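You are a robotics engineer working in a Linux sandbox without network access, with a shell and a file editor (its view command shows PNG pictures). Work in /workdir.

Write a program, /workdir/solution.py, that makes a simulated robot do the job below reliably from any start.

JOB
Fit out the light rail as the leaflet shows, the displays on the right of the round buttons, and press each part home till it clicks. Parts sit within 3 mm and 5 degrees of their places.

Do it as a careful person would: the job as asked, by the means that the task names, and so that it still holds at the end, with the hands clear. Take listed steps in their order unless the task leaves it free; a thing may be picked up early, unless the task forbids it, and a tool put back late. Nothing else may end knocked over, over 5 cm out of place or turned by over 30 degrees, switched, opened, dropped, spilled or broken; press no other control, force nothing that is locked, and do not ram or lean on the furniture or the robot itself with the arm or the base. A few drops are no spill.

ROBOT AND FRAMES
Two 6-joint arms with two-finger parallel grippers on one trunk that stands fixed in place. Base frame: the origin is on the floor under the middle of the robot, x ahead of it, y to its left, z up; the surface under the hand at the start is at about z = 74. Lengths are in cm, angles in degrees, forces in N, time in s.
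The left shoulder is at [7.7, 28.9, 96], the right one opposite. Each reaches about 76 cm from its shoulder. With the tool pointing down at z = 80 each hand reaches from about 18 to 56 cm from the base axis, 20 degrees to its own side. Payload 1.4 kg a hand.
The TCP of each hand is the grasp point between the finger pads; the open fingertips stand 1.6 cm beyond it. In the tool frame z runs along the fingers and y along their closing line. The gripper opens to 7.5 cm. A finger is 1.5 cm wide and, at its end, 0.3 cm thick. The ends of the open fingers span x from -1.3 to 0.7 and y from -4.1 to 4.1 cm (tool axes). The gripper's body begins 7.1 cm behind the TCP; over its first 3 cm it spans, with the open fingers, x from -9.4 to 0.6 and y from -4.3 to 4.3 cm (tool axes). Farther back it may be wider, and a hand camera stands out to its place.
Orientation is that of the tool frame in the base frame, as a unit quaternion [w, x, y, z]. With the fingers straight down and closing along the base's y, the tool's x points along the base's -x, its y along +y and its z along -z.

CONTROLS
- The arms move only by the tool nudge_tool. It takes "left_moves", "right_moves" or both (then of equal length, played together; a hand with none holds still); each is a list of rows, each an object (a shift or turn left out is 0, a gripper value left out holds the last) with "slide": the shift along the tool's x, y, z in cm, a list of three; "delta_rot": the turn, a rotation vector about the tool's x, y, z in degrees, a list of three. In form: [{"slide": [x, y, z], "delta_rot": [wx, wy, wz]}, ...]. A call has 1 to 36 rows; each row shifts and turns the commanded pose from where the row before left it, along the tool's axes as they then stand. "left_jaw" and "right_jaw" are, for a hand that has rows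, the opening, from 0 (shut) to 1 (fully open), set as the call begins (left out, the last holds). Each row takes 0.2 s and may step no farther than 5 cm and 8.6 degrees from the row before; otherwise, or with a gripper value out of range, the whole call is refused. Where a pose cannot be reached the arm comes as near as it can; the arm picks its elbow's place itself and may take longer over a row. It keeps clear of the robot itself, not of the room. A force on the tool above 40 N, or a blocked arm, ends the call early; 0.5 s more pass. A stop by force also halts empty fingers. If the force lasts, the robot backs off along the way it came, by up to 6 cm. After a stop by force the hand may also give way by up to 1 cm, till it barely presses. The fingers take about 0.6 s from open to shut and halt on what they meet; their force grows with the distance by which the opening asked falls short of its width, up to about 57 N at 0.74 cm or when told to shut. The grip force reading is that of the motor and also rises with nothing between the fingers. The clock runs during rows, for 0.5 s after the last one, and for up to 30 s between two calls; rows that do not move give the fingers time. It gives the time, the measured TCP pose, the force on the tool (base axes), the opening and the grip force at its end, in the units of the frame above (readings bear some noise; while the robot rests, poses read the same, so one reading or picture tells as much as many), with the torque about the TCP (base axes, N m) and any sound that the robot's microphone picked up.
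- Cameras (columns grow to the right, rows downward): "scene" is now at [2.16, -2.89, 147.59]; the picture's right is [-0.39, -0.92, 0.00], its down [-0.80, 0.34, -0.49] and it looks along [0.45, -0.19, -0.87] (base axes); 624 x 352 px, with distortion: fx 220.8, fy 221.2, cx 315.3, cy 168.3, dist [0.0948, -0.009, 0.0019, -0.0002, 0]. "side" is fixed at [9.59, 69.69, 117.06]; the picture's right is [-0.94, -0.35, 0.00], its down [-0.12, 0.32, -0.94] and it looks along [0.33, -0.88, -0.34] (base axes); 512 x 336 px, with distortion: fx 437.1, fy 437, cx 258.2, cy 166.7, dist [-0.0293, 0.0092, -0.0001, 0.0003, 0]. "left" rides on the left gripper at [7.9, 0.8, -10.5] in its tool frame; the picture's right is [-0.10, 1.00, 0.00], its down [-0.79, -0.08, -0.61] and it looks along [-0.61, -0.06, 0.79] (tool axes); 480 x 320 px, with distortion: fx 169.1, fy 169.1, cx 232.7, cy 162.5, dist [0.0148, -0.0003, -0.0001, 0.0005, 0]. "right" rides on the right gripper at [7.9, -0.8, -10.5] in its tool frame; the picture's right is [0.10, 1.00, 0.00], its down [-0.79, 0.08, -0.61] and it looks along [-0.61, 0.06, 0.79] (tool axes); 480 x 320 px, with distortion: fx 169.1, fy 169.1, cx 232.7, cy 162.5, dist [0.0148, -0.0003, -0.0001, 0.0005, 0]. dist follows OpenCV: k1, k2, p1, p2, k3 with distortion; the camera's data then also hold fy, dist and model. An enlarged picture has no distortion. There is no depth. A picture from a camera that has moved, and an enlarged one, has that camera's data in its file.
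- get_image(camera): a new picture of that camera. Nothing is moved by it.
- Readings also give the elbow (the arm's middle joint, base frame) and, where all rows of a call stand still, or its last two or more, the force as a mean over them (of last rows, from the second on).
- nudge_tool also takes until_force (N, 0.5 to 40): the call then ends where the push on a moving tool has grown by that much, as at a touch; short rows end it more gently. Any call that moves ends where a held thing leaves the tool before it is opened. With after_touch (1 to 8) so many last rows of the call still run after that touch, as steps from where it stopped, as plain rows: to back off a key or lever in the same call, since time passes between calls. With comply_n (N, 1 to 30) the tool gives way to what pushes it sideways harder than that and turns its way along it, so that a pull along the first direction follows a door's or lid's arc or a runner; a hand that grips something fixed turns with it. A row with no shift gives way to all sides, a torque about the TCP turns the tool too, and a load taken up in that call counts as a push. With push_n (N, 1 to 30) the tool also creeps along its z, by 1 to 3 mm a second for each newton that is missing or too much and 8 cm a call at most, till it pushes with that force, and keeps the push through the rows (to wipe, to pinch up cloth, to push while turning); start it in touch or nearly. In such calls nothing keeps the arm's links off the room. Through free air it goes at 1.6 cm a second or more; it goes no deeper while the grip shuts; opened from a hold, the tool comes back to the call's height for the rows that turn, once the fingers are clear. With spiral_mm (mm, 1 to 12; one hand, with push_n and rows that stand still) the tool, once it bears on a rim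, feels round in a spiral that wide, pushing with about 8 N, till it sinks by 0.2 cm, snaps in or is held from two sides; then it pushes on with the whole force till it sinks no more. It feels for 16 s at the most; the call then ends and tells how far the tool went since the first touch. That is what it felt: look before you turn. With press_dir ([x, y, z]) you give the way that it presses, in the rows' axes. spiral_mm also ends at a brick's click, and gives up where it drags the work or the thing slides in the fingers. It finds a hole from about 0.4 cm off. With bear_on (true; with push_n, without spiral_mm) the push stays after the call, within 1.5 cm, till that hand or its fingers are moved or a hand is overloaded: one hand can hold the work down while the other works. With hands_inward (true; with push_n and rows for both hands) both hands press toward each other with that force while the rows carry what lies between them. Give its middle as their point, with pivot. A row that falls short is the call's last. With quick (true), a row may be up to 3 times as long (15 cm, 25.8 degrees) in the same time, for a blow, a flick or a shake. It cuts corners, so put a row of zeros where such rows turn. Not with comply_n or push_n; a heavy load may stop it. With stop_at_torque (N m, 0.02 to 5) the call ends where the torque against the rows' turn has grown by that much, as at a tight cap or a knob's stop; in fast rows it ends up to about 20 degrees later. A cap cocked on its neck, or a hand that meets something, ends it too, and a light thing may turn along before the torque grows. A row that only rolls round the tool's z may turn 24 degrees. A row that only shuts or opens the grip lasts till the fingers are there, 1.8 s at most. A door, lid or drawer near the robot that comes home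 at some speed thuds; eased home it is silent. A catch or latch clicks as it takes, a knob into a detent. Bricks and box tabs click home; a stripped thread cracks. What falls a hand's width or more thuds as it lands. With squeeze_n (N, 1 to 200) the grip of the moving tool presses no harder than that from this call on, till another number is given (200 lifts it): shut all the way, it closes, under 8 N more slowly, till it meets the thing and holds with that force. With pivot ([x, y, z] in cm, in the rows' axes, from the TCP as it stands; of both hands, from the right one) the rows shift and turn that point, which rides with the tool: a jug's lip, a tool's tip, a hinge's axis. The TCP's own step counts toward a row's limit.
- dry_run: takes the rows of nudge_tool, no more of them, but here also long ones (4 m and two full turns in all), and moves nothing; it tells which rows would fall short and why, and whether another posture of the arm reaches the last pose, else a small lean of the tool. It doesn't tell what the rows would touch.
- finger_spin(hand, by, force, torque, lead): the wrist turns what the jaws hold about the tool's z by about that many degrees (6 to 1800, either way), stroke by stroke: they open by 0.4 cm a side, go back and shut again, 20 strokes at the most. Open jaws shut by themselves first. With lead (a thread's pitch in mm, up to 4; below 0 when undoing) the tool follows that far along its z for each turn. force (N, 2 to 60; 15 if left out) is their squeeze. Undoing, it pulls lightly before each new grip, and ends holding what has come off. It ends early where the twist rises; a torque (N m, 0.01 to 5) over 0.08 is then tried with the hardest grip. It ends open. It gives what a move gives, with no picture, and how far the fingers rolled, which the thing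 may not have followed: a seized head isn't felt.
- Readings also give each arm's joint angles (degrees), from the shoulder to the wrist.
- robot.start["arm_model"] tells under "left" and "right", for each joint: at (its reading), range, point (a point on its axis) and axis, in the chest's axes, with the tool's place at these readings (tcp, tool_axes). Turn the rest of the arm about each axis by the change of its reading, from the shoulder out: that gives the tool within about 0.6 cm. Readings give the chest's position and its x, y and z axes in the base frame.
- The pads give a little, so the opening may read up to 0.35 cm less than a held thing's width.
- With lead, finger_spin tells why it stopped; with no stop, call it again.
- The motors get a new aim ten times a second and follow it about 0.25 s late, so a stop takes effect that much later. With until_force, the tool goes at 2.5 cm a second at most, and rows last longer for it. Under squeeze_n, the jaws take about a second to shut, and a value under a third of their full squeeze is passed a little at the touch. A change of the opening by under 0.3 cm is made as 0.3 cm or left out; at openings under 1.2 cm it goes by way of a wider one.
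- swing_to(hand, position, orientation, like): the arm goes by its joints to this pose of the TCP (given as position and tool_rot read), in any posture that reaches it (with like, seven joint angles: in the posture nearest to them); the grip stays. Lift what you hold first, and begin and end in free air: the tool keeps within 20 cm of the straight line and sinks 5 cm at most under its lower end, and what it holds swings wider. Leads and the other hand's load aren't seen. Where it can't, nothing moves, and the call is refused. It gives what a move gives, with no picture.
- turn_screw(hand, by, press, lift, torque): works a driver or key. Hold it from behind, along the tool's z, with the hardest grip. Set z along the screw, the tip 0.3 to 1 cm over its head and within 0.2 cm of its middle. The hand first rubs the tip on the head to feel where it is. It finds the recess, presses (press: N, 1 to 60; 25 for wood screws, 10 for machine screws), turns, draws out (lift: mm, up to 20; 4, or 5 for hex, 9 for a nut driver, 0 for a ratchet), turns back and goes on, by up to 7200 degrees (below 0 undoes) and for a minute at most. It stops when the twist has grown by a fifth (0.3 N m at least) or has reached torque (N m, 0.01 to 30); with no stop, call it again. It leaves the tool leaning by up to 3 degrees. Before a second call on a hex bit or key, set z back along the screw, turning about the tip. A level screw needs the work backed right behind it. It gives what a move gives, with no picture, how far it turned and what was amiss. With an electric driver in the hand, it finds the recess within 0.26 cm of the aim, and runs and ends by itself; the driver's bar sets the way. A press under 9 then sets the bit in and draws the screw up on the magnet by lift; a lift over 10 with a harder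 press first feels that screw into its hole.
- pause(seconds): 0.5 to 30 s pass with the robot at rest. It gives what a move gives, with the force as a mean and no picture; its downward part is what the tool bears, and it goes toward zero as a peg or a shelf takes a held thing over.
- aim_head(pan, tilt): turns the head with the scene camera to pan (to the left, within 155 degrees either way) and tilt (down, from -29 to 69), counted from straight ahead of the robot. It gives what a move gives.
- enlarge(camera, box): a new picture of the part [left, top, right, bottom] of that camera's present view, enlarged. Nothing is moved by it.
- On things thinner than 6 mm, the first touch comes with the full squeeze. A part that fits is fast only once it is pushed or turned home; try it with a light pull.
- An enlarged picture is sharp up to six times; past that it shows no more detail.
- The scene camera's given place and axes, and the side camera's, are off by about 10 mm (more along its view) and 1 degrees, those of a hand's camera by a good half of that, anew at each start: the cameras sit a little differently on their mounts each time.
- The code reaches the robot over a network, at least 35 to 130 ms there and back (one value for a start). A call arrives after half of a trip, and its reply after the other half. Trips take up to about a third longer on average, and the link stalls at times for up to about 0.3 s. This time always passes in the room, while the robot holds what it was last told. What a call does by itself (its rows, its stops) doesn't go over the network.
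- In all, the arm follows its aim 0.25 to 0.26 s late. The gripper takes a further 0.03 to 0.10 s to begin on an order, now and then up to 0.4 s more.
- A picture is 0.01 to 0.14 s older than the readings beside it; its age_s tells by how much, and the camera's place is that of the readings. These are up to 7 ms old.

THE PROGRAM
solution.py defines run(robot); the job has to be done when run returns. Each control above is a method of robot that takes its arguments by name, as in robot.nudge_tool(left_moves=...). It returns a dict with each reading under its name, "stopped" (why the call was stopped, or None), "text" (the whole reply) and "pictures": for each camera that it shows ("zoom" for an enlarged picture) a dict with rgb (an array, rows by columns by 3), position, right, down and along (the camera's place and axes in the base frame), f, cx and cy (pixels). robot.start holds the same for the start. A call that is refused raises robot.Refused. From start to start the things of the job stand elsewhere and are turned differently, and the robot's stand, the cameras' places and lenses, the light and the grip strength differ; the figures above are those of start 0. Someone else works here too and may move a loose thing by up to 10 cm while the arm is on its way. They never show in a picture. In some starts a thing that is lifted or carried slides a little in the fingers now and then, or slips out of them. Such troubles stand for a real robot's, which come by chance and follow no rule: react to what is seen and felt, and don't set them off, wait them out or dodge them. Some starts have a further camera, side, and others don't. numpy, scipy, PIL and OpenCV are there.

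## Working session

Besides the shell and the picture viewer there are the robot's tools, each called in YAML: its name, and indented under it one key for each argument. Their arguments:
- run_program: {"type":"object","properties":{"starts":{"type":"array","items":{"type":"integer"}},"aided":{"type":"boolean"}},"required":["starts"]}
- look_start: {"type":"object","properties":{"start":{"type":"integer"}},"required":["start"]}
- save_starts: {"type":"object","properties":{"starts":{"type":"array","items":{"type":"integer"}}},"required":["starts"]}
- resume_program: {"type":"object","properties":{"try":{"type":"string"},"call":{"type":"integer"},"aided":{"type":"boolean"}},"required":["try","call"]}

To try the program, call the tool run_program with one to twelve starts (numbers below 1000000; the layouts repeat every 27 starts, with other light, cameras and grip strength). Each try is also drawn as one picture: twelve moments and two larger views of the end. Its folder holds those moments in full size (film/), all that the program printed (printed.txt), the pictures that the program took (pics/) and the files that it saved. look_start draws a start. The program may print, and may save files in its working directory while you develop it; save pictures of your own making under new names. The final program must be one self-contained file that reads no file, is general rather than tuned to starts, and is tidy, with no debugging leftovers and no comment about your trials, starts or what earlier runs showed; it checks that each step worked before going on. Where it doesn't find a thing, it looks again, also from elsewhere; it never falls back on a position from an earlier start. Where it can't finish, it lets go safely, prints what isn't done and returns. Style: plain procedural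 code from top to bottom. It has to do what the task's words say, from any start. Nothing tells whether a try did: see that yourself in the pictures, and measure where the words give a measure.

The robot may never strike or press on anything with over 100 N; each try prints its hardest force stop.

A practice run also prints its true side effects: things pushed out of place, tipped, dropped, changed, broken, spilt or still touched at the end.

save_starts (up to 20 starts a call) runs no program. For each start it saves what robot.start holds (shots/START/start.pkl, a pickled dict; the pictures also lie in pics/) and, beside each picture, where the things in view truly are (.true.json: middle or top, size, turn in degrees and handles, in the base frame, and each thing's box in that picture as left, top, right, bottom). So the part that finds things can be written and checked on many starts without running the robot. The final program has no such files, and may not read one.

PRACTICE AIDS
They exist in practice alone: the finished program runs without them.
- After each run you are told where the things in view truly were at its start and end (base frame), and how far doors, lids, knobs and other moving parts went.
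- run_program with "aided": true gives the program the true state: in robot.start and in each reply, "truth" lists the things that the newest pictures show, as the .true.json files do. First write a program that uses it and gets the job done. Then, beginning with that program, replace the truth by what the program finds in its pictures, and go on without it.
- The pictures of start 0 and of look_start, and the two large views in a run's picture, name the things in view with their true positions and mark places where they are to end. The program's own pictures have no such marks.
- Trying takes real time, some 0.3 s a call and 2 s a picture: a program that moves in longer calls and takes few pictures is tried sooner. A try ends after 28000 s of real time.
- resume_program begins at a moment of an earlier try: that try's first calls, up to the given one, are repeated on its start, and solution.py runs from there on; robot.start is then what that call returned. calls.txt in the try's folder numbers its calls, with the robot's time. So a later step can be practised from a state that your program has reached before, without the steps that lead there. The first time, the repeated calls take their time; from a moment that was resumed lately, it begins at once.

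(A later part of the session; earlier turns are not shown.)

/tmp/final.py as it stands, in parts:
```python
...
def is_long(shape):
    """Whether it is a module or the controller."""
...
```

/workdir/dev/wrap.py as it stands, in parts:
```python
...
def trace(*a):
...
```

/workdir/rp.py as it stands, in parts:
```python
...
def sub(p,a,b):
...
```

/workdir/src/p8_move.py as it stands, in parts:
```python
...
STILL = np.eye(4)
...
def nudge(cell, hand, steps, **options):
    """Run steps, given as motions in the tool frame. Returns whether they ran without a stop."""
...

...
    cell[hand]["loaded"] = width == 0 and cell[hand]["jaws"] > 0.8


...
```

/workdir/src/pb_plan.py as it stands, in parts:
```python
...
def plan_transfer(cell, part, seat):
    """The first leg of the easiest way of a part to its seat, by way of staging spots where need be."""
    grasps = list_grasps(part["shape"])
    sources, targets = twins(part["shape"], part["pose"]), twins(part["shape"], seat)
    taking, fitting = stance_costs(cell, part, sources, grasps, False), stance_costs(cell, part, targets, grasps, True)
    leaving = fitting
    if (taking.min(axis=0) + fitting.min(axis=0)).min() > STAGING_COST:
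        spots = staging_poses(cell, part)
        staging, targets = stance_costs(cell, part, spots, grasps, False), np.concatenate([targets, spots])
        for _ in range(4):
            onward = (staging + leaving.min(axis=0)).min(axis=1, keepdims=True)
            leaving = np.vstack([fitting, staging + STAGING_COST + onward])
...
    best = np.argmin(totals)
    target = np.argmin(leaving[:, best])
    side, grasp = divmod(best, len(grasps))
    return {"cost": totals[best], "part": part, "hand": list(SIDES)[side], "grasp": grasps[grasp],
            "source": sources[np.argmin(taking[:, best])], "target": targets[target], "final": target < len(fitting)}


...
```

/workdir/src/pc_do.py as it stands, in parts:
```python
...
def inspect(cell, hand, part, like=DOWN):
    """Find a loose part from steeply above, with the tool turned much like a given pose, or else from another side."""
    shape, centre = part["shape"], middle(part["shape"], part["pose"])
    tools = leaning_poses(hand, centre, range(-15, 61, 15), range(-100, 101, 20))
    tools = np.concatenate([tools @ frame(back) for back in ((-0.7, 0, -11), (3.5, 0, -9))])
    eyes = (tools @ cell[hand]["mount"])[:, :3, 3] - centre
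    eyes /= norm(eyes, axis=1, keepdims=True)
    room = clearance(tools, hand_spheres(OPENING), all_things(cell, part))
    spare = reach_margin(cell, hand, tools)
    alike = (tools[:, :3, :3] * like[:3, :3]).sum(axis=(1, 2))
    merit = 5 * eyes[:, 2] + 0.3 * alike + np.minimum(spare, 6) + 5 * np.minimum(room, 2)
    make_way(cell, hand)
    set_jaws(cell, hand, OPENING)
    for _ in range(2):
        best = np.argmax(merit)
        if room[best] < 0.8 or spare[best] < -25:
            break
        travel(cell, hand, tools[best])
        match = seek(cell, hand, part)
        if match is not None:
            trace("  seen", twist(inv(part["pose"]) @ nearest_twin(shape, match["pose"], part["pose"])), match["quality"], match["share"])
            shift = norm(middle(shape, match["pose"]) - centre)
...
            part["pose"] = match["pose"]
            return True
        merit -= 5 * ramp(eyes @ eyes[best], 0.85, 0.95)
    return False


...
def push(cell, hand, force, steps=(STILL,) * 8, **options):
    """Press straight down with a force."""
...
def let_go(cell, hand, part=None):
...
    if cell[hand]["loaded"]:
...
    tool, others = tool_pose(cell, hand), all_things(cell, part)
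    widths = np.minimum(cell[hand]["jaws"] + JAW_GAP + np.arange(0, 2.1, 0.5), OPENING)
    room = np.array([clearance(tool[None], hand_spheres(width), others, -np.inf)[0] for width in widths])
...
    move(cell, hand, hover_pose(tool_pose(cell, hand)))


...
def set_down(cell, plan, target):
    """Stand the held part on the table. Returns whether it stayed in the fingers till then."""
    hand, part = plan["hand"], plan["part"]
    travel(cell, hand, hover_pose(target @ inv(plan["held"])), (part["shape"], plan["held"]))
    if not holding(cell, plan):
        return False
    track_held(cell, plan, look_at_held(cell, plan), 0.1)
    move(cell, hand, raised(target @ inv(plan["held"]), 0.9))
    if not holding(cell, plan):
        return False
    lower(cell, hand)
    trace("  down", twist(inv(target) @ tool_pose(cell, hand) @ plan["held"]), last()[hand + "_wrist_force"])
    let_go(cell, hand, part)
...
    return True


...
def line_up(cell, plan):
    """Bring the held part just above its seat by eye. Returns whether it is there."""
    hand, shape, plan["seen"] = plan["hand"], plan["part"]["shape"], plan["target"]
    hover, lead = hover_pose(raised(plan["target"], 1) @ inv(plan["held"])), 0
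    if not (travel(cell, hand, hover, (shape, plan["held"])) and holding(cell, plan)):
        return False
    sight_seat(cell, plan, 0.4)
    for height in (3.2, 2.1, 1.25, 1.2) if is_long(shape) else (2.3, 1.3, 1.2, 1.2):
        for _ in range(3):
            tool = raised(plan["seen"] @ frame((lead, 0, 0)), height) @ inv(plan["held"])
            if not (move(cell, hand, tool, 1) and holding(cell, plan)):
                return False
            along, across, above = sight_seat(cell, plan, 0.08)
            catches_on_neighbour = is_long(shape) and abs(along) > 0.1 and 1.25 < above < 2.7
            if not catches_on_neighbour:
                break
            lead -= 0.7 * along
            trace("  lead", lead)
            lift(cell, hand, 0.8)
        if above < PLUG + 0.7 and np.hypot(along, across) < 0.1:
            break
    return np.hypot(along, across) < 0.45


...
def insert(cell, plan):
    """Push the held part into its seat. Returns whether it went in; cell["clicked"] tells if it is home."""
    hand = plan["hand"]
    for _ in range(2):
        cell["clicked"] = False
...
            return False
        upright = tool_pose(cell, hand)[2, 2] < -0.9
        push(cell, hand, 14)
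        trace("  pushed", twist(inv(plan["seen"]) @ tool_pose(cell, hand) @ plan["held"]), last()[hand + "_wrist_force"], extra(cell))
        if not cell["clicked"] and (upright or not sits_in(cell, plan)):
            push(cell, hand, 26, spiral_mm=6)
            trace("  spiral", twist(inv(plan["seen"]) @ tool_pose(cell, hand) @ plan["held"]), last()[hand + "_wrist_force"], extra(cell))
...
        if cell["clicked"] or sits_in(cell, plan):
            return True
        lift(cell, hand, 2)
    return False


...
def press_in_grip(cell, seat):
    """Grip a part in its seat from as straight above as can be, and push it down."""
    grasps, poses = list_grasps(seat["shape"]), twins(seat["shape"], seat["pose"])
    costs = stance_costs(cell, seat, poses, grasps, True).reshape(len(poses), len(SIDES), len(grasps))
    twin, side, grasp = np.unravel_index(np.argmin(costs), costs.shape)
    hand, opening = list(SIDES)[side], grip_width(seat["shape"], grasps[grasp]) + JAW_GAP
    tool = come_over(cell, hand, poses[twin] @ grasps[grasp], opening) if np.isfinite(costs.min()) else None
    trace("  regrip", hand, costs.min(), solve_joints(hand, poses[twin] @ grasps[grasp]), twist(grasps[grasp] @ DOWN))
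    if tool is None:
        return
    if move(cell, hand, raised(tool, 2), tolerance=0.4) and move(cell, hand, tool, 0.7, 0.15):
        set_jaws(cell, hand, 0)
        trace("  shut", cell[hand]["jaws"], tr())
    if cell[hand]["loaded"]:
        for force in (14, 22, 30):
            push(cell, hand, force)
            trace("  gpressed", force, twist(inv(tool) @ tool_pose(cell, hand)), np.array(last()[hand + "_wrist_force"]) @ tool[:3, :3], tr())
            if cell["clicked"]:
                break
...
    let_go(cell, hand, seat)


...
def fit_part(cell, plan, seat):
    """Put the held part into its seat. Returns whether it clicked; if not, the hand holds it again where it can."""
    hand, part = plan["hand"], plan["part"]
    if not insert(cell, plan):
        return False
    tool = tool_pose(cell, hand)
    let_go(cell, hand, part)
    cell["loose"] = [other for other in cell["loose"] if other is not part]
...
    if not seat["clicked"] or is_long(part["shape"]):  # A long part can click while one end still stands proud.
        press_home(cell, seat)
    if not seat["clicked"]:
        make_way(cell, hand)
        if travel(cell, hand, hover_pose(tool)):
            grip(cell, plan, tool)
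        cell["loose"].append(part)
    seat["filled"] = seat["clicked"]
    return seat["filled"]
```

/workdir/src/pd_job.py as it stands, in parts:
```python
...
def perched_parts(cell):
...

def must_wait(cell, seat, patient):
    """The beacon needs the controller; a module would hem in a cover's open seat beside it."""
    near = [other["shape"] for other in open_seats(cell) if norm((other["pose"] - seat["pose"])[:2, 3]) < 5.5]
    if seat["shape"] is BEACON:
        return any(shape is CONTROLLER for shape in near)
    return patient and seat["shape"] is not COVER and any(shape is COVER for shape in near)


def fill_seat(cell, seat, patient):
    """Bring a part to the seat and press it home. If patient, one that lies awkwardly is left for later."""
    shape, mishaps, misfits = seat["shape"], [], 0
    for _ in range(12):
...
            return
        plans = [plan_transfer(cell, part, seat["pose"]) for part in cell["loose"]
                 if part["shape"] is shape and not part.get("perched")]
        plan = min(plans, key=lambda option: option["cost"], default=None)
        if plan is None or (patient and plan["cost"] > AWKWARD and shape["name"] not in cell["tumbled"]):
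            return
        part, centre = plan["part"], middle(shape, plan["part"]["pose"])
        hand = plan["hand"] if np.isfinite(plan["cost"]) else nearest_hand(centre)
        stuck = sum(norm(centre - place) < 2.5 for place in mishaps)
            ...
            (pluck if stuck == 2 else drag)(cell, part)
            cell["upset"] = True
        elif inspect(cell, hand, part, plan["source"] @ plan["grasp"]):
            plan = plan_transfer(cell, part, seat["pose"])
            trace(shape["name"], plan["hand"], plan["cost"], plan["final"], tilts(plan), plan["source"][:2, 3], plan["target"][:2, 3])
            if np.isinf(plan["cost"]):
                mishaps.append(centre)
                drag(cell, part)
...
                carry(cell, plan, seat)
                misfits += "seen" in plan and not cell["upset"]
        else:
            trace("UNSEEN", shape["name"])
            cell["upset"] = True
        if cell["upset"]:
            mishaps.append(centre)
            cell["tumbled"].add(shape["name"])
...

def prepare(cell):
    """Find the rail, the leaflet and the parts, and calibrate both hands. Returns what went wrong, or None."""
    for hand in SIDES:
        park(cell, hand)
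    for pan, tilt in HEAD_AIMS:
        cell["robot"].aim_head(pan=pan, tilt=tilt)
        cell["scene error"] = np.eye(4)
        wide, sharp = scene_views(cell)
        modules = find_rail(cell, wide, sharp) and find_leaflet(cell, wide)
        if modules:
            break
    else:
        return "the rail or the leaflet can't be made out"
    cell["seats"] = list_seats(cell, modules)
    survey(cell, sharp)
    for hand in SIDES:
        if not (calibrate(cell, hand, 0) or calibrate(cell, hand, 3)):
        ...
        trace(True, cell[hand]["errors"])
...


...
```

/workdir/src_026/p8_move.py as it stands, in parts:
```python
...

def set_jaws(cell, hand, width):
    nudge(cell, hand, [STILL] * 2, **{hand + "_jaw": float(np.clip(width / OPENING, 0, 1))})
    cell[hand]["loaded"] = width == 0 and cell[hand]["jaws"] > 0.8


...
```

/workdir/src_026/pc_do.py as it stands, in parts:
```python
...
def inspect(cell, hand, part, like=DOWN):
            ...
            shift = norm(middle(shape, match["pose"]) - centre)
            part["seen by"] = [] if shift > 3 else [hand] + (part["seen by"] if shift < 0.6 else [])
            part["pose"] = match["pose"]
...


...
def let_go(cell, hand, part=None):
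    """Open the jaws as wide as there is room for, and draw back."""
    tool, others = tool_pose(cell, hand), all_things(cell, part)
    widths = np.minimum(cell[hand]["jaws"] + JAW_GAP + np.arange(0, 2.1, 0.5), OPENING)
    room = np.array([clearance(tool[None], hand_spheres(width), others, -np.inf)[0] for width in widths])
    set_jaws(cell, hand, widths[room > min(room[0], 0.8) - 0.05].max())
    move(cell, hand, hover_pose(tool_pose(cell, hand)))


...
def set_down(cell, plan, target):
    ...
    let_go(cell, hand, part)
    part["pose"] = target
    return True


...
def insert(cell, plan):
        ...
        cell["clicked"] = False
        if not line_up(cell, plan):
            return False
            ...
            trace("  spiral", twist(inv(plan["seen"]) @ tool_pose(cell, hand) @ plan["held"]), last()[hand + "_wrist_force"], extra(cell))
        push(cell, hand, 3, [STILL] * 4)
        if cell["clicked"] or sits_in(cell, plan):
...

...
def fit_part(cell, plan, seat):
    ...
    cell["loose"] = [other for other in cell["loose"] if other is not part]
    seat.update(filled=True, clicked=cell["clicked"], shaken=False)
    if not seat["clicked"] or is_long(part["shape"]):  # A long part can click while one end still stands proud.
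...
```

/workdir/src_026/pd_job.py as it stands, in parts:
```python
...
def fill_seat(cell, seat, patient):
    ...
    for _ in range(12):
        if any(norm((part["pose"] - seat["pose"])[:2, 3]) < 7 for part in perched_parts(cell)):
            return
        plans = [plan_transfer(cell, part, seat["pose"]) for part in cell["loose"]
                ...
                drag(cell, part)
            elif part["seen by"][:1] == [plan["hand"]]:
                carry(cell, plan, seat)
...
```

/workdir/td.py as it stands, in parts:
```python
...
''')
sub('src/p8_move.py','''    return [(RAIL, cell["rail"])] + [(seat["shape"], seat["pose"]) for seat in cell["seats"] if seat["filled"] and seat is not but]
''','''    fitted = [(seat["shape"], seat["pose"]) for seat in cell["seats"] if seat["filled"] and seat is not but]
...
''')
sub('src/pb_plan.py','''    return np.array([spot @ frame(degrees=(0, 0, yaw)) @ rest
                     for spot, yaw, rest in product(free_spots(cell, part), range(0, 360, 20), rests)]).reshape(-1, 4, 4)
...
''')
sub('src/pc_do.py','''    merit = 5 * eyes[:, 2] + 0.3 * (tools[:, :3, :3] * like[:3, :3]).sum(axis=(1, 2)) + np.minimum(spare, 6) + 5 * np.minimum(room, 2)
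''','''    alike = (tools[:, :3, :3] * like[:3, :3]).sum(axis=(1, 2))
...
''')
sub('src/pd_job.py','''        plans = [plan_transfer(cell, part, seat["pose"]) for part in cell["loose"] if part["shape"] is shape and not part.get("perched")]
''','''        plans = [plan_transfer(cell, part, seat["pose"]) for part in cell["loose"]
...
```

```bash
cd /workdir && cat > x5.py <<'E'
from rp import *
sub('src/p8_move.py','''def set_jaws(cell, hand, width):
    nudge(cell, hand, [STILL] * 2, **{hand + "_jaw": float(np.clip(width / OPENING, 0, 1))})''','''def set_jaws(cell, hand, width, **options):
    nudge(cell, hand, [STILL] * 2, **{hand + "_jaw": float(np.clip(width / OPENING, 0, 1))}, **options)''')
sub('src/pc_do.py','''    """Open the jaws as wide as there is room for, and draw back."""
''','''    """Slacken the grip so that nothing springs away, open the jaws as wide as there is room for, and draw back."""
    if cell[hand]["loaded"]:
        set_jaws(cell, hand, 0, squeeze_n=3)
''')
sub('src/pc_do.py','''- 0.05].max())
''','''- 0.05].max(), squeeze_n=200)
''')
s=open('src/pc_do.py').read(); assert s.count('push(cell, hand, 3, [STILL] * 4)')==2
open('src/pc_do.py','w').write(s.replace('push(cell, hand, 3, [STILL] * 4)','push(cell, hand, 1)'))
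sub('src/pc_do.py','''        trace("  shut", cell[hand]["jaws"], tr())
        for force in (14, 22, 30):
''','''        trace("  shut", cell[hand]["jaws"], tr())
    if cell[hand]["loaded"]:
        for force in (14, 22, 30):
''')
sub('src/pc_do.py','if not line_up(cell, plan):','if cell["upset"] or not line_up(cell, plan):')
sub('src/pc_do.py','clicked=cell["clicked"], shaken=False)','clicked=cell["clicked"], shaken=cell["upset"])')
sub('src/pc_do.py','''    part["pose"] = target
''','''    part.update({"pose": target, "seen by": []})
''')
sub('src/pc_do.py','if shift < 0.6 else','if shift < 1 else')
sub('src/pb_plan.py','''    totals = taking.min(axis=0) + leaving.min(axis=0)
''','''    changes_hands = np.repeat([part["seen by"][:1] not in ([], [hand]) for hand in SIDES], len(grasps))
    totals = taking.min(axis=0) + leaving.min(axis=0) + 1.5 * changes_hands
''')
sub('src/pd_job.py','''elif part["seen by"][:1] == [plan["hand"]]:''','''elif plan["hand"] in part["seen by"][:2]:''')
sub('src/pd_job.py','''        if any(norm((part["pose"] - seat["pose"])[:2, 3]) < 7 for part in perched_parts(cell)):
''','''        blocked = any(norm((part["pose"] - seat["pose"])[:2, 3]) < 7 for part in perched_parts(cell))
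        if blocked or must_wait(cell, seat, False):
''')
s=open('src/pd_job.py').read()
i=s.index('def must_wait'); j=s.index('def prepare'); blk=s[i:j]; s=s[:i]+s[j:]; k=s.index('def fill_seat'); open('src/pd_job.py','w').write(s[:k]+blk+s[k:])
E
python x5.py && diff -r src src_026 | head -80; grep -n '"seen by"' src/*.py | cut -c1-150; python w5.py '026_*' 2>&1 | cut -c1-170 | head -60
```

```text
diff -r src/p8_move.py src_026/p8_move.py
93,94c93,94
< def set_jaws(cell, hand, width, **options):
<     nudge(cell, hand, [STILL] * 2, **{hand + "_jaw": float(np.clip(width / OPENING, 0, 1))}, **options)
---
> def set_jaws(cell, hand, width):
>     nudge(cell, hand, [STILL] * 2, **{hand + "_jaw": float(np.clip(width / OPENING, 0, 1))})
diff -r src/pb_plan.py src_026/pb_plan.py
92,93c92
<     changes_hands = np.repeat([part["seen by"][:1] not in ([], [hand]) for hand in SIDES], len(grasps))
<     totals = taking.min(axis=0) + leaving.min(axis=0) + 1.5 * changes_hands
---
>     totals = taking.min(axis=0) + leaving.min(axis=0)
diff -r src/pc_do.py src_026/pc_do.py
51c51
<             part["seen by"] = [] if shift > 3 else [hand] + (part["seen by"] if shift < 1 else [])
---
>             part["seen by"] = [] if shift > 3 else [hand] + (part["seen by"] if shift < 0.6 else [])
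82,84c82
<     """Slacken the grip so that nothing springs away, open the jaws as wide as there is room for, and draw back."""
<     if cell[hand]["loaded"]:
<         set_jaws(cell, hand, 0, squeeze_n=3)
---
>     """Open the jaws as wide as there is room for, and draw back."""
88c86
<     set_jaws(cell, hand, widths[room > min(room[0], 0.8) - 0.05].max(), squeeze_n=200)
---
>     set_jaws(cell, hand, widths[room > min(room[0], 0.8) - 0.05].max())
161c159
<     part.update({"pose": target, "seen by": []})
---
>     part["pose"] = target
307c305
<         if cell["upset"] or not line_up(cell, plan):
---
>         if not line_up(cell, plan):
315c313
<         push(cell, hand, 1)
---
>         push(cell, hand, 3, [STILL] * 4)
353d350
<     if cell[hand]["loaded"]:
359c356
<         push(cell, hand, 1)
---
>         push(cell, hand, 3, [STILL] * 4)
378c375
<     seat.update(filled=True, clicked=cell["clicked"], shaken=cell["upset"])
---
>     seat.update(filled=True, clicked=cell["clicked"], shaken=False)
diff -r src/pd_job.py src_026/pd_job.py
63,70d62
< def must_wait(cell, seat, patient):
<     """The beacon needs the controller; a module would hem in a cover's open seat beside it."""
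<     near = [other["shape"] for other in open_seats(cell) if norm((other["pose"] - seat["pose"])[:2, 3]) < 5.5]
<     if seat["shape"] is BEACON:
<         return any(shape is CONTROLLER for shape in near)
<     return patient and seat["shape"] is not COVER and any(shape is COVER for shape in near)
< 
< 
75,76c67
<         blocked = any(norm((part["pose"] - seat["pose"])[:2, 3]) < 7 for part in perched_parts(cell))
<         if blocked or must_wait(cell, seat, False):
---
>         if any(norm((part["pose"] - seat["pose"])[:2, 3]) < 7 for part in perched_parts(cell)):
95c86
<             elif plan["hand"] in part["seen by"][:2]:
---
>             elif part["seen by"][:1] == [plan["hand"]]:
106a98,105
> 
> 
> def must_wait(cell, seat, patient):
>     """The beacon needs the controller; a module would hem in a cover's open seat beside it."""
>     near = [other["shape"] for other in open_seats(cell) if norm((other["pose"] - seat["pose"])[:2, 3]) < 5.5]
>     if seat["shape"] is BEACON:
>         return any(shape is CONTROLLER for shape in near)
>     return patient and seat["shape"] is not COVER and any(shape is COVER for shape in near)
src/p9_survey.py:138:            cell["loose"] += [{"shape": shape, "pose": pose, "seen by": []} for pose in poses]
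src/p9_survey.py:145:            cell["loose"].append({"shape": shape, "pose": pose, "seen by": [], "perched": points[0, 2] > TABLE + 2})
src/pb_plan.py:92:    changes_hands = np.repeat([part["seen by"][:1] not in ([], [hand]) for hand in SIDES], len(grasps))
src/pc_do.py:51:            part["seen by"] = [] if shift > 3 else [hand] + (part["seen by"] if shift < 1 else [])
src/pc_do.py:143:    elif part["seen by"][:2] != [hand, hand]:
src/pc_do.py:161:    part.update({"pose": target, "seen by": []})
src/pd_job.py:43:        part = {"shape": shape, "pose": frame((x, y, TABLE + PLUG)), "seen by": []}
src/pd_job.py:95:            elif plan["hand"] in part["seen by"][:2]:
026_start136 blue module left 0
    [349] off [-0.14, 0.09, 3.28] true ([-0.1, 0.1, 3.0], 2, -91.0)
    [352] off [-0.2, -0.15, 2.08] true ([-0.1, -0.2, 1.8], 2, -90.0)
    [356] off [0.25, 0.03, 2.39] true ([0.3, -0.0, 2.1], 1, -90.0)
    [360] off [0.17, -0.01, 2.48] true ([0.3, -0.0, 2.1], 1, -90.0)
    [364] off [-0.14, -0.19, 1.53] true ([-0.0, -0.2, 1.2], 1, -90.0)
    [368] off [-0.15, -0.03, 1.65] true ([-0.1, -0.1, 1.3], 1, -90.0)
    [372] off [-0.12, 0.06, 1.72] true ([-0.0, 0.0, 1.4], 1, -90.0)
    [376] off [0.05, 0.06, 1.64] true ([0.1, -0.0, 1.3], 1, -90.0)
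    [377] pushed [0.05, 0.08, 1.54] true ([0.1, -0.0, 1.3], 1, -90.0)
    [378] spiral [-0.4, -0.16, 1.37] true ([-0.0, -0.1, 1.1], 4, -88.0)
026_start136 blue module left 0
    [388] off [-0.17, -0.08, 3.24] true ([-0.0, -0.1, 2.9], 3, -90.0)
    [391] off [0.14, 0.14, 2.25] true ([0.3, 0.1, 1.9], 3, -90.0)
    [395] off [0.03, -0.16, 2.14] true ([0.2, -0.2, 1.7], 3, -90.0)
    [398] off [0.09, 0.05, 1.69] true ([0.2, -0.0, 1.3], 3, -90.0)
    [401] off [0.08, 0.07, 1.72] true ([0.2, -0.0, 1.3], 3, -90.0)
    [402] pushed [0.11, 0.13, 1.65] true ([0.2, -0.0, 1.3], 3, -90.0)
    [403] spiral [0.15, 0.01, 1.28] true ([0.1, -0.0, 0.8], 11, -89.0)
026_start136 red module left -5
    [468] off [-0.0, -0.15, 3.22] true ([0.1, -0.2, 3.1], 1, -90.0)
    [471] off [0.05, -0.06, 2.08] true ([0.2, -0.1, 1.9], 1, -90.0)
    [474] off [0.11, -0.03, 1.48] true ([0.2, -0.0, 1.4], 1, -90.0)
    [478] off [0.04, -0.0, 1.51] true ([0.2, -0.0, 1.4], 1, -90.0)
    [481] off [0.04, -0.01, 1.49] true ([0.2, -0.0, 1.4], 1, -90.0)
    [482] pushed [0.03, 0.03, 1.39] true ([0.2, -0.0, 1.4], 1, -90.0)
    [483] spiral [-0.2, -0.79, 1.05] true ([-0.1, -0.7, 0.9], 3, -89.0)
026_start141 zone controller left -10
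    [533] off [-0.18, -0.17, 3.03] true ([-0.2, -0.2, 2.9], 0, -90.0)
    [536] off [0.04, -0.01, 2.13] true ([0.1, -0.0, 2.0], 1, -90.0)
    [539] off [0.08, 0.05, 1.82] true ([0.1, -0.0, 1.8], 1, -90.0)
    [542] off [0.08, 0.05, 1.8] true ([0.1, -0.0, 1.7], 1, -90.0)
    [543] pushed [0.09, 0.03, 1.82] true ([0.1, -0.0, 1.7], 1, -90.0)
    [544] spiral [-0.02, -0.08, 1.48] true ([0.1, -0.1, 1.5], 6, -89.0)
026_start142 zone controller left -10
    [526] off [-0.13, -0.22, 3.4] true ([-0.1, -0.3, 3.2], 1, -91.0)
    [529] off [0.1, -0.01, 2.06] true ([0.2, -0.0, 1.9], 1, -91.0)
    [532] off [0.19, 0.03, 1.86] true ([0.2, -0.0, 1.8], 1, -90.0)
    [536] off [0.15, 0.04, 1.85] true ([0.2, -0.0, 1.7], 2, -90.0)
    [540] off [0.03, -0.07, 1.88] true ([0.1, -0.1, 1.7], 2, -90.0)
    [543] off [0.02, -0.06, 1.84] true ([0.1, -0.1, 1.7], 2, -90.0)
    [544] pushed [0.03, -0.03, 1.91] true ([0.1, -0.1, 1.7], 2, -90.0)
    [545] spiral [-0.23, -0.13, 1.14] true ([-0.1, -0.3, 0.8], 6, -88.0)
026_start142 zone controller left -10
    [555] off [-0.02, 0.27, 3.1] true ([0.0, 0.2, 3.0], 0, -90.0)
    [558] off [0.1, 0.11, 2.6] true ([0.1, 0.1, 2.5], 0, -90.0)
    [562] off [-0.01, -0.31, 2.18] true ([0.1, -0.3, 2.0], 1, -90.0)
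    [565] off [0.09, -0.19, 1.9] true ([0.1, -0.2, 1.8], 1, -90.0)
    [568] off [0.09, -0.17, 1.85] true ([0.1, -0.2, 1.8], 1, -90.0)
    [569] pushed [0.07, -0.1, 1.85] true ([0.1, -0.1, 1.7], 1, -90.0)
    [570] spiral [-0.57, 0.51, 1.11] true ([-0.4, 0.5, 0.8], 1, -88.0)
026_start142 zone controller left -10
    [598] off [-0.09, -0.27, 3.27] true ([-0.1, -0.3, 3.1], 1, -90.0)
    [601] off [0.04, -0.09, 2.12] true ([0.1, -0.1, 2.0], 1, -90.0)
    [604] off [0.06, -0.1, 1.87] true ([0.1, -0.1, 1.8], 1, -90.0)
    [607] off [0.09, -0.08, 1.83] true ([0.1, -0.1, 1.8], 1, -90.0)
    [608] pushed [0.14, -0.05, 1.88] true ([0.1, -0.1, 1.7], 1, -90.0)
    [609] spiral [-0.53, 0.8, 1.17] true ([-0.4, 0.7, 0.8], 2, -88.0)
026_start142 zone controller left -10
    [619] off [0.01, 0.02, 3.21] true ([0.1, -0.0, 3.0], 3, -90.0)
```

```bash
cd /workdir && cat > x6.py <<'E'
import sys,glob,re,numpy as np
R=[]
for d in sorted(sum([glob.glob('runs/'+x) for x in sys.argv[1:]],[])):
    cur=None; offs=[]
    for l in open(d+'/out.txt').read().split('\n'):
        l=re.sub(' +',' ',l)
        m=re.match(r'\[(\d+)\] (.*?) (left|right) (\S+) (True|False) (\[.*?\])',l)
        if m: cur=m.groups(); offs=[]; continue
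        m=re.match(r'\[(\d+)\] (off|pushed) \[(.*?)\]',l)
        if m:
            v=[float(x) for x in m[3].split()]
            if m[2]=='off': offs.append(v)
            elif 'module' in cur[1] or 'contr' in cur[1]: R.append((v[2]<.7,cur[1][-4:],cur[2][0],offs[-1][2],offs[-2][2],offs[-1][0],d[5:],m[1]))
for ok in (True,False):
    for nm in ('dule','ller'):
        r=[x for x in R if x[0]==ok and x[1]==nm]
        print(ok,nm,len(r),'L',sum(x[2]=='l' for x in r),sorted(x[3] for x in r)[-14:])
print([x[1:] for x in R if not x[0]])
E
python x6.py '026_*'; sed -n 1,54p src/p2_shapes.py
```

```text
True dule 47 L 6 [1.33, 1.35, 1.36, 1.4, 1.41, 1.42, 1.43, 1.45, 1.45, 1.47, 1.49, 1.49, 1.55, 1.56]
True ller 13 L 9 [0.81, 0.96, 1.12, 1.12, 1.14, 1.14, 1.16, 1.19, 1.26, 1.27, 1.35, 1.48, 1.49]
False dule 6 L 4 [1.35, 1.48, 1.49, 1.52, 1.64, 1.72]
False ller 7 L 7 [1.77, 1.79, 1.8, 1.83, 1.84, 1.85, 1.85]
[('dule', 'l', 1.64, 1.72, 0.05, '026_start136', '377'), ('dule', 'l', 1.72, 1.69, 0.08, '026_start136', '402'), ('dule', 'l', 1.49, 1.51, 0.04, '026_start136', '482'), ('dule', 'l', 1.48, 2.18, 0.06, '026_start136', '500'), ('ller', 'l', 1.8, 1.82, 0.08, '026_start141', '543'), ('ller', 'l', 1.84, 1.88, 0.02, '026_start142', '544'), ('ller', 'l', 1.85, 1.9, 0.09, '026_start142', '569'), ('ller', 'l', 1.83, 1.87, 0.09, '026_start142', '608'), ('ller', 'l', 1.77, 1.78, 0.05, '026_start142', '629'), ('dule', 'r', 1.35, 1.53, 0.25, '026_start148', '316'), ('ller', 'l', 1.79, 1.8, 0.07, '026_start148', '541'), ('ller', 'l', 1.85, 1.86, 0.08, '026_start148', '1239'), ('dule', 'r', 1.52, 1.52, 0.04, '026_start151', '528')]
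# ---------------------------------------------------------------- the rail and its parts
# A part's frame has its origin where the body meets the plug, z up and x toward the display.
# The rail's frame has its origin in the left hole at the top face, and x along the rail.

TABLE = 74.0
RAIL_HEIGHT = 2.4
RAIL_SPAN = 45.85
PLUG = 0.8
POCKETS = [(4.7, 4.96)] + [(11.15 + 4.95 * k, 1.95 if k % 2 else 5.55) for k in range(6)] + [(40.88, 5.61)]
RAIL = {
    "name": "rail", "low": np.array([-2.0, -2.29, -RAIL_HEIGHT]), "high": np.array([RAIL_SPAN + 2.0, 2.29, 0.0]),
    "marks": [(block((x - size / 2, -1.39, 0), (x + size / 2, 1.39, 0)), ("dark", "grey")) for x, size in POCKETS]
             + [(lathe([(0.83, 0)], x), ("dark", "grey")) for x in (0, RAIL_SPAN)]}
RAIL_FOOT = {"name": "rail's tabs", "low": np.array([-4.2, -1.6, -2.4]), "high": np.array([RAIL_SPAN + 4.2, 1.6, -2])}
SOCKET = frame((-1.2, 0, 2.4))
LEAFLET = {"name": "leaflet", "low": np.array([-21.0, -1.0, 0]), "high": np.array([21.0, 1.5, 30.0])}
LEAFLET_STAND = {"name": "leaflet's stand", "low": np.array([-19.0, 6, 0]), "high": np.array([19.0, 19.5, 10])}
LEAFLET_FOOT = {"name": "leaflet's base sheet", "low": np.array([-22.0, 0, 0]), "high": np.array([22.0, 24, 0])}
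DECK = {"name": "robot's deck", "low": np.array([-30.0, -46, 80]), "high": np.array([17.5, 46, 90.5])}
LEAFLET_LEAN = frame(degrees=(-28, 0, 0))


def box_shape(name, colour, length, height, marks):
    low, high = np.array([-length / 2, -2.0, 0]), np.array([length / 2, 2.0, height])
    return {"name": name, "colour": colour, "round": False, "low": low, "high": high, "marks": marks,
            "body": block(low, high, 0.3), "plug": block((0.6 - length / 2, -1.3, -PLUG), (length / 2 - 0.6, 1.3, 0))}


def module_shape(colour):
    button, display = lathe([(1.03, 1.7), (1.03, 1.83)], -1.7), block((0.1, -0.6, 1.72), (2.7, 1.2, 1.72))
    return box_shape(colour + " module", colour, 6.6, 1.7, [(button, (None, colour)), (display, (None, colour))])


def round_shape(name, colour, profile, plug_profile):
    body = lathe(profile)
    return {"name": name, "colour": colour, "round": True, "low": body.min(axis=0), "high": body.max(axis=0),
            "marks": [], "body": body, "plug": lathe(plug_profile)}


MODULES = [module_shape(colour) for colour in ("blue", "red", "yellow", "green")]
CONTROLLER = box_shape("zone controller", "white", 6.0, 2.4,
                       [(lathe([(1.02, 2.4)], -1.2), ("dark", "grey")),
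                        (block((0.6, -1.3, 2.4), (2.6, 1.3, 2.4)), ("dark", "grey"))])
# A cover's glossy rim mirrors the mat, so it looks a little smaller than it is.
COVER_TOP = block((-1.39, -1.89, 1.31), (1.39, 1.89, 1.31))
COVER = box_shape("blank cover", "grey", 3.0, 1.4, [(COVER_TOP, ("grey", "dark"))])
COVER["body"] = np.vstack([COVER["body"][COVER["body"][:, 2] < 0.5] + [0, 0, 0.06], COVER_TOP])
COVER["plug"] = block((-0.94, -1.36, -0.77), (0.94, 1.36, 0))
TERMINATOR = round_shape("end terminator", "purple", [(1.05, 0), (1.05, 2.1), (0.95, 2.2)],
                         [(0.73, 0), (0.73, -0.7), (0.63, -0.8)])
BEACON = round_shape("beacon", "orange", [(1.55, 0), (1.55, 2.55), (1.3, 3.25), (0.65, 3.6)],
                     [(0.92, 0), (0.92, -0.6), (0.82, -0.7)])
```

```bash
cd /workdir && cat > x5.py <<'E'
from rp import *
sub('src/pc_do.py','''            catches_on_neighbour = is_long(shape) and abs(along) > 0.1 and 1.25 < above < 2.7
            if not catches_on_neighbour:
                break
            lead -= 0.7 * along
''','''            overlaps_neighbour, held_up = abs(along) > 0.1 and 1.25 < above < 2.7, height + 0.36 < above < 2
            if not (is_long(shape) and (overlaps_neighbour or held_up)):
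                break
            lead -= np.copysign(max(0.7 * abs(along), 0.1 * held_up), along)
''')
E
python x5.py && ./mk.sh && ./fin.sh /tmp/final.py && awk 'length>120' /tmp/final.py; cp -r src src_029
```

```text
(no output)
```

run_program:
  starts: [136,142,148,153,154,155,156,157,158,159]
  aided: true

```text
start 136: the program ran to its end; ended at 1245 s after 752 calls; force stops 0; side effects: none; picture: runs/029_start136/film.png
truly, at the start (base frame, cm): end terminator middle [54.5, 23.7, 75.0], turned -35.0 degrees; zone controller middle [41.4, 14.6, 75.6], turned 58.0 degrees; light module middle [59.3, -14.9, 75.3], turned -81.0 degrees; blank cover middle [58.1, -24.9, 75.1], turned -113.0 degrees; light module middle [51.1, 38.7, 75.3], turned 25.0 degrees; blank cover middle [54.3, -0.3, 75.1], turned 97.0 degrees; light module middle [41.3, -34.0, 75.3], turned -75.0 degrees; blank cover middle [57.6, -33.8, 75.1], turned 9.0 degrees; light module middle [29.9, 8.6, 75.3], turned -22.0 degrees; end terminator middle [55.9, 50.4, 75.0], turned -88.0 degrees; beacon middle [54.5, 5.8, 75.5], turned -10.0 degrees
truly, at the end (base frame, cm): end terminator middle [48.0, -15.4, 77.1], turned -117.0 degrees; zone controller middle [48.0, 25.8, 77.2], turned -90.0 degrees; light module middle [48.0, 19.3, 76.9], turned -91.0 degrees; blank cover middle [48.0, -5.5, 76.7], turned -89.0 degrees; light module middle [48.0, 9.4, 76.9], turned -91.0 degrees; blank cover middle [48.0, 4.4, 76.7], turned 91.0 degrees; light module middle [48.0, -0.5, 76.9], turned -90.0 degrees; blank cover middle [48.0, 14.3, 76.7], turned -89.0 degrees; light module middle [48.0, -10.5, 76.9], turned -89.0 degrees; end terminator middle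 [48.0, 30.4, 77.1], turned 122.0 degrees; beacon middle [48.0, 27.0, 80.3], turned 82.0 degrees
Done: every part has clicked home on the rail.

start 142: the program ran to its end; ended at 1172 s after 749 calls; force stops 0; side effects: none; picture: runs/029_start142/film.png
truly, at the start (base frame, cm): end terminator middle [49.3, -13.8, 75.0], turned 108.0 degrees; zone controller middle [78.3, 20.0, 75.6], turned -124.0 degrees; light module middle [50.6, -54.9, 75.3], turned -38.0 degrees; blank cover middle [64.9, -19.4, 75.1], turned 8.0 degrees; light module middle [51.2, 35.5, 75.3], turned -96.0 degrees; blank cover middle [45.4, -30.1, 75.1], turned 45.0 degrees; light module middle [44.2, -21.6, 75.3], turned -69.0 degrees; blank cover middle [49.4, -37.4, 75.1], turned -158.0 degrees; light module middle [64.0, -8.0, 75.3], turned 104.0 degrees; end terminator middle [64.7, 10.4, 75.0], turned -89.0 degrees; beacon middle [46.7, 9.7, 75.5], turned -23.0 degrees
truly, at the end (base frame, cm): end terminator middle [53.0, 15.4, 77.1], turned -15.0 degrees; zone controller middle [53.0, 10.8, 77.2], turned -90.0 degrees; light module middle [53.0, 4.3, 76.9], turned -89.0 degrees; blank cover middle [53.0, -20.5, 76.7], turned 90.0 degrees; light module middle [53.0, -5.6, 76.9], turned -91.0 degrees; blank cover middle [53.0, -0.7, 76.7], turned 91.0 degrees; light module middle [53.0, -15.5, 76.9], turned -90.0 degrees; blank cover middle [53.0, -10.6, 76.7], turned -90.0 degrees; light module middle [53.0, -25.5, 76.9], turned -90.0 degrees; end terminator middle [53.0, -30.4, 77.1], turned -120.0 degrees; beacon middle [53.0, 12.0, 80.3], turned 114.0 degrees
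Done: every part has clicked home on the rail.

start 148: the program ran to its end; ended at 1732 s after 1051 calls; force stops 0; side effects: none; picture: runs/029_start148/film.png
truly, at the start (base frame, cm): end terminator middle [51.8, 29.8, 75.0], turned -112.0 degrees; zone controller middle [53.9, -34.4, 75.6], turned -43.0 degrees; light module middle [49.6, -45.3, 75.3], turned 90.0 degrees; blank cover middle [40.9, -38.4, 75.1], turned 169.0 degrees; light module middle [70.0, 7.3, 75.3], turned 90.0 degrees; blank cover middle [33.9, -37.6, 75.1], turned -154.0 degrees; light module middle [37.0, -21.5, 75.3], turned 154.0 degrees; blank cover middle [54.3, -17.7, 75.1], turned -162.0 degrees; light module middle [42.1, -4.5, 75.3], turned -121.0 degrees; end terminator middle [59.3, 8.0, 75.0], turned -38.0 degrees; beacon middle [43.3, 18.7, 75.5], turned 34.0 degrees
truly, at the end (base frame, cm): end terminator middle [48.0, -35.4, 77.1], turned -109.0 degrees; zone controller middle [48.0, 5.8, 77.2], turned -90.0 degrees; light module middle [48.0, -0.7, 76.9], turned -90.0 degrees; blank cover middle [48.0, -5.7, 76.7], turned -90.0 degrees; light module middle [48.0, -10.6, 76.9], turned -90.0 degrees; blank cover middle [48.0, -15.6, 76.7], turned -91.0 degrees; light module middle [48.0, -20.5, 76.9], turned -90.0 degrees; blank cover middle [48.0, -25.5, 76.7], turned -90.0 degrees; light module middle [48.0, -30.5, 76.9], turned -90.0 degrees; end terminator middle [48.0, 10.4, 77.1], turned -52.0 degrees; beacon middle [48.0, 7.0, 80.3], turned 100.0 degrees
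Done: every part has clicked home on the rail.

start 153: the program ran to its end; ended at 951 s after 612 calls; force stops 0; side effects: none; picture: runs/029_start153/film.png
truly, at the start (base frame, cm): end terminator middle [55.2, -0.6, 75.0], turned 19.0 degrees; zone controller middle [54.2, -24.8, 75.6], turned 12.0 degrees; light module middle [61.0, -61.0, 75.3], turned -71.0 degrees; blank cover middle [53.4, -50.3, 75.1], turned -108.0 degrees; light module middle [56.3, 15.3, 75.3], turned -169.0 degrees; blank cover middle [63.0, -39.1, 75.1], turned -150.0 degrees; light module middle [49.4, -59.4, 75.3], turned 26.0 degrees; blank cover middle [42.6, -9.6, 75.1], turned 6.0 degrees; light module middle [43.5, -24.9, 75.3], turned 86.0 degrees; end terminator middle [59.5, -8.2, 75.0], turned 73.0 degrees; beacon middle [41.0, 7.9, 75.5], turned 87.0 degrees
truly, at the end (base frame, cm): end terminator middle [48.0, -40.4, 77.1], turned -130.0 degrees; zone controller middle [48.0, 0.8, 77.2], turned -90.0 degrees; light module middle [48.0, -5.7, 76.9], turned -90.0 degrees; blank cover middle [48.0, -20.6, 76.7], turned -90.0 degrees; light module middle [48.0, -15.6, 76.9], turned -90.0 degrees; blank cover middle [48.0, -30.5, 76.7], turned 92.0 degrees; light module middle [48.0, -25.5, 76.9], turned -90.0 degrees; blank cover middle [48.0, -10.7, 76.7], turned 90.0 degrees; light module middle [48.0, -35.5, 76.9], turned -90.0 degrees; end terminator middle [48.0, 5.4, 77.1], turned -108.0 degrees; beacon middle [48.0, 2.0, 80.3], turned 76.0 degrees
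Done: every part has clicked home on the rail.

start 154: the program ran to its end; ended at 1017 s after 691 calls; force stops 0; side effects: none; picture: runs/029_start154/film.png
truly, at the start (base frame, cm): end terminator middle [43.8, 29.6, 75.0], turned 36.0 degrees; zone controller middle [58.4, -11.5, 75.6], turned -87.0 degrees; light module middle [56.9, -43.7, 75.3], turned -98.0 degrees; blank cover middle [63.7, -41.9, 75.1], turned -39.0 degrees; light module middle [58.9, 13.4, 75.3], turned -72.0 degrees; blank cover middle [47.9, -47.9, 75.1], turned -138.0 degrees; light module middle [64.4, -29.5, 75.3], turned -155.0 degrees; blank cover middle [44.1, -34.5, 75.1], turned -2.0 degrees; light module middle [41.7, -15.1, 75.3], turned 61.0 degrees; end terminator middle [55.9, 20.6, 75.0], turned 180.0 degrees; beacon middle [38.4, 5.0, 75.5], turned -105.0 degrees
truly, at the end (base frame, cm): end terminator middle [48.0, -35.4, 77.1], turned -114.0 degrees; zone controller middle [48.0, 5.8, 77.2], turned -90.0 degrees; light module middle [48.0, -0.7, 76.9], turned -90.0 degrees; blank cover middle [48.0, -15.6, 76.7], turned -89.0 degrees; light module middle [48.0, -10.6, 76.9], turned -90.0 degrees; blank cover middle [48.0, -5.7, 76.7], turned -90.0 degrees; light module middle [48.0, -20.5, 76.9], turned -91.0 degrees; blank cover middle [48.0, -25.5, 76.7], turned 89.0 degrees; light module middle [48.0, -30.5, 76.9], turned -90.0 degrees; end terminator middle [48.0, 10.4, 77.1], turned 68.0 degrees; beacon middle [48.0, 7.0, 80.3], turned 10.0 degrees
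Done: every part has clicked home on the rail.

start 155: the program ran to its end; ended at 1001 s after 638 calls; force stops 0; side effects: none; picture: runs/029_start155/film.png
truly, at the start (base frame, cm): end terminator middle [39.4, 32.3, 75.0], turned -51.0 degrees; zone controller middle [41.0, -3.8, 75.6], turned -124.0 degrees; light module middle [33.7, -30.5, 75.3], turned -96.0 degrees; blank cover middle [40.7, -48.5, 75.1], turned 130.0 degrees; light module middle [56.2, 25.2, 75.3], turned 52.0 degrees; blank cover middle [70.6, -33.9, 75.1], turned 100.0 degrees; light module middle [39.2, -21.5, 75.3], turned -142.0 degrees; blank cover middle [52.1, -23.8, 75.1], turned -179.0 degrees; light module middle [61.0, -3.2, 75.3], turned 175.0 degrees; end terminator middle [32.7, 12.7, 75.0], turned -36.0 degrees; beacon middle [52.9, 0.7, 75.5], turned 120.0 degrees
truly, at the end (base frame, cm): end terminator middle [48.0, 15.4, 77.1], turned 143.0 degrees; zone controller middle [48.0, 10.8, 77.2], turned -90.0 degrees; light module middle [48.0, 4.3, 76.9], turned -91.0 degrees; blank cover middle [48.0, -0.7, 76.7], turned 90.0 degrees; light module middle [48.0, -5.6, 76.9], turned -89.0 degrees; blank cover middle [48.0, -20.5, 76.7], turned 90.0 degrees; light module middle [48.0, -15.5, 76.9], turned -90.0 degrees; blank cover middle [48.0, -10.6, 76.7], turned -90.0 degrees; light module middle [48.0, -25.5, 76.9], turned -89.0 degrees; end terminator middle [48.0, -30.4, 77.1], turned -124.0 degrees; beacon middle [48.0, 12.0, 80.3], turned 83.0 degrees
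Done: every part has clicked home on the rail.

start 156: the program ran to its end; ended at 1185 s after 763 calls; force stops 0; side effects: none; picture: runs/029_start156/film.png
truly, at the start (base frame, cm): end terminator middle [54.9, 23.5, 75.0], turned 6.0 degrees; zone controller middle [39.0, 10.3, 75.6], turned -93.0 degrees; light module middle [62.5, -53.9, 75.3], turned 38.0 degrees; blank cover middle [58.9, -19.3, 75.1], turned 133.0 degrees; light module middle [31.3, 21.4, 75.3], turned -82.0 degrees; blank cover middle [59.1, -39.7, 75.1], turned -130.0 degrees; light module middle [73.7, -36.0, 75.3], turned -6.0 degrees; blank cover middle [52.9, -33.9, 75.1], turned 95.0 degrees; light module middle [39.6, -11.9, 75.3], turned 158.0 degrees; end terminator middle [55.1, 18.2, 75.0], turned 36.0 degrees; beacon middle [52.7, 2.2, 75.5], turned 61.0 degrees
truly, at the end (base frame, cm): end terminator middle [48.0, -35.4, 77.1], turned -107.0 degrees; zone controller middle [48.0, 5.8, 77.2], turned -90.0 degrees; light module middle [48.0, -0.7, 76.9], turned -90.0 degrees; blank cover middle [48.0, -25.5, 76.7], turned 90.0 degrees; light module middle [48.0, -10.6, 76.9], turned -90.0 degrees; blank cover middle [48.0, -15.6, 76.7], turned -89.0 degrees; light module middle [48.0, -20.5, 76.9], turned -89.0 degrees; blank cover middle [48.0, -5.7, 76.7], turned 91.0 degrees; light module middle [48.0, -30.5, 76.9], turned -90.0 degrees; end terminator middle [48.0, 10.4, 77.1], turned 89.0 degrees; beacon middle [48.0, 7.0, 80.3], turned -131.0 degrees
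Done: every part has clicked home on the rail.

start 157: the program ran to its end; ended at 1102 s after 728 calls; force stops 0; side effects: none; picture: runs/029_start157/film.png
truly, at the start (base frame, cm): end terminator middle [62.3, 11.0, 75.0], turned -23.0 degrees; zone controller middle [37.2, -15.4, 75.6], turned -164.0 degrees; light module middle [57.8, -43.2, 75.3], turned 11.0 degrees; blank cover middle [23.3, -27.2, 75.1], turned 154.0 degrees; light module middle [38.0, 28.2, 75.3], turned 100.0 degrees; blank cover middle [35.7, -24.9, 75.1], turned -144.0 degrees; light module middle [35.4, -49.8, 75.3], turned -2.0 degrees; blank cover middle [51.1, -36.0, 75.1], turned 159.0 degrees; light module middle [50.3, -26.5, 75.3], turned -46.0 degrees; end terminator middle [49.0, -9.0, 75.0], turned 26.0 degrees; beacon middle [50.4, 22.2, 75.5], turned 111.0 degrees
truly, at the end (base frame, cm): end terminator middle [43.0, -40.4, 77.1], turned -126.0 degrees; zone controller middle [43.0, 0.8, 77.2], turned -90.0 degrees; light module middle [43.0, -5.7, 76.9], turned -89.0 degrees; blank cover middle [43.0, -30.5, 76.7], turned 90.0 degrees; light module middle [43.0, -15.6, 76.9], turned -90.0 degrees; blank cover middle [43.0, -10.7, 76.7], turned -89.0 degrees; light module middle [43.0, -25.5, 76.9], turned -90.0 degrees; blank cover middle [43.0, -20.6, 76.7], turned -90.0 degrees; light module middle [43.0, -35.5, 76.9], turned -91.0 degrees; end terminator middle [43.0, 5.4, 77.1], turned 68.0 degrees; beacon middle [43.0, 2.0, 80.3], turned 128.0 degrees
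Done: every part has clicked home on the rail.

start 158: the program ran to its end; ended at 905 s after 627 calls; force stops 0; side effects: none; picture: runs/029_start158/film.png
truly, at the start (base frame, cm): end terminator middle [63.4, -12.8, 75.0], turned 43.0 degrees; zone controller middle [57.1, -21.7, 75.6], turned 120.0 degrees; light module middle [42.0, -37.0, 75.3], turned 68.0 degrees; blank cover middle [48.2, -64.2, 75.1], turned -86.0 degrees; light module middle [58.8, 0.5, 75.3], turned -161.0 degrees; blank cover middle [46.9, -53.1, 75.1], turned 145.0 degrees; light module middle [36.7, -46.3, 75.3], turned 133.0 degrees; blank cover middle [57.0, -29.7, 75.1], turned -74.0 degrees; light module middle [33.4, -26.6, 75.3], turned 136.0 degrees; end terminator middle [65.1, -22.2, 75.0], turned 139.0 degrees; beacon middle [43.2, -2.0, 75.5], turned -124.0 degrees
truly, at the end (base frame, cm): end terminator middle [48.0, 0.4, 77.1], turned 108.0 degrees; zone controller middle [48.0, -4.2, 77.2], turned -90.0 degrees; light module middle [48.0, -10.7, 76.9], turned -91.0 degrees; blank cover middle [48.0, -35.5, 76.7], turned -90.0 degrees; light module middle [48.0, -20.6, 76.9], turned -91.0 degrees; blank cover middle [48.0, -25.6, 76.7], turned 90.0 degrees; light module middle [48.0, -30.5, 76.9], turned -90.0 degrees; blank cover middle [48.0, -15.7, 76.7], turned -90.0 degrees; light module middle [48.0, -40.5, 76.9], turned -90.0 degrees; end terminator middle [48.0, -45.4, 77.1], turned -123.0 degrees; beacon middle [48.0, -3.0, 80.3], turned 130.0 degrees
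Done: every part has clicked home on the rail.

start 159: the program ran to its end; ended at 931 s after 636 calls; force stops 0; side effects: none; picture: runs/029_start159/film.png
truly, at the start (base frame, cm): end terminator middle [53.1, 3.5, 75.0], turned -110.0 degrees; zone controller middle [55.9, -9.7, 75.6], turned -68.0 degrees; light module middle [67.0, -51.6, 75.3], turned -47.0 degrees; blank cover middle [58.0, -59.7, 75.1], turned -140.0 degrees; light module middle [36.4, 10.1, 75.3], turned -85.0 degrees; blank cover middle [52.7, -33.4, 75.1], turned 149.0 degrees; light module middle [40.0, -31.4, 75.3], turned -8.0 degrees; blank cover middle [65.9, -22.8, 75.1], turned 54.0 degrees; light module middle [53.2, -19.5, 75.3], turned -73.0 degrees; end terminator middle [53.4, 17.6, 75.0], turned 156.0 degrees; beacon middle [37.9, -11.0, 75.5], turned 153.0 degrees
truly, at the end (base frame, cm): end terminator middle [48.0, 5.4, 77.1], turned 65.0 degrees; zone controller middle [48.0, 0.8, 77.2], turned -90.0 degrees; light module middle [48.0, -5.7, 76.9], turned -90.0 degrees; blank cover middle [48.0, -20.6, 76.7], turned -91.0 degrees; light module middle [48.0, -15.6, 76.9], turned -89.0 degrees; blank cover middle [48.0, -10.7, 76.7], turned -90.0 degrees; light module middle [48.0, -25.5, 76.9], turned -90.0 degrees; blank cover middle [48.0, -30.5, 76.7], turned -91.0 degrees; light module middle [48.0, -35.5, 76.9], turned -91.0 degrees; end terminator middle [48.0, -40.4, 77.1], turned -139.0 degrees; beacon middle [48.0, 2.0, 80.3], turned 76.0 degrees
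Done: every part has clicked home on the rail.
```

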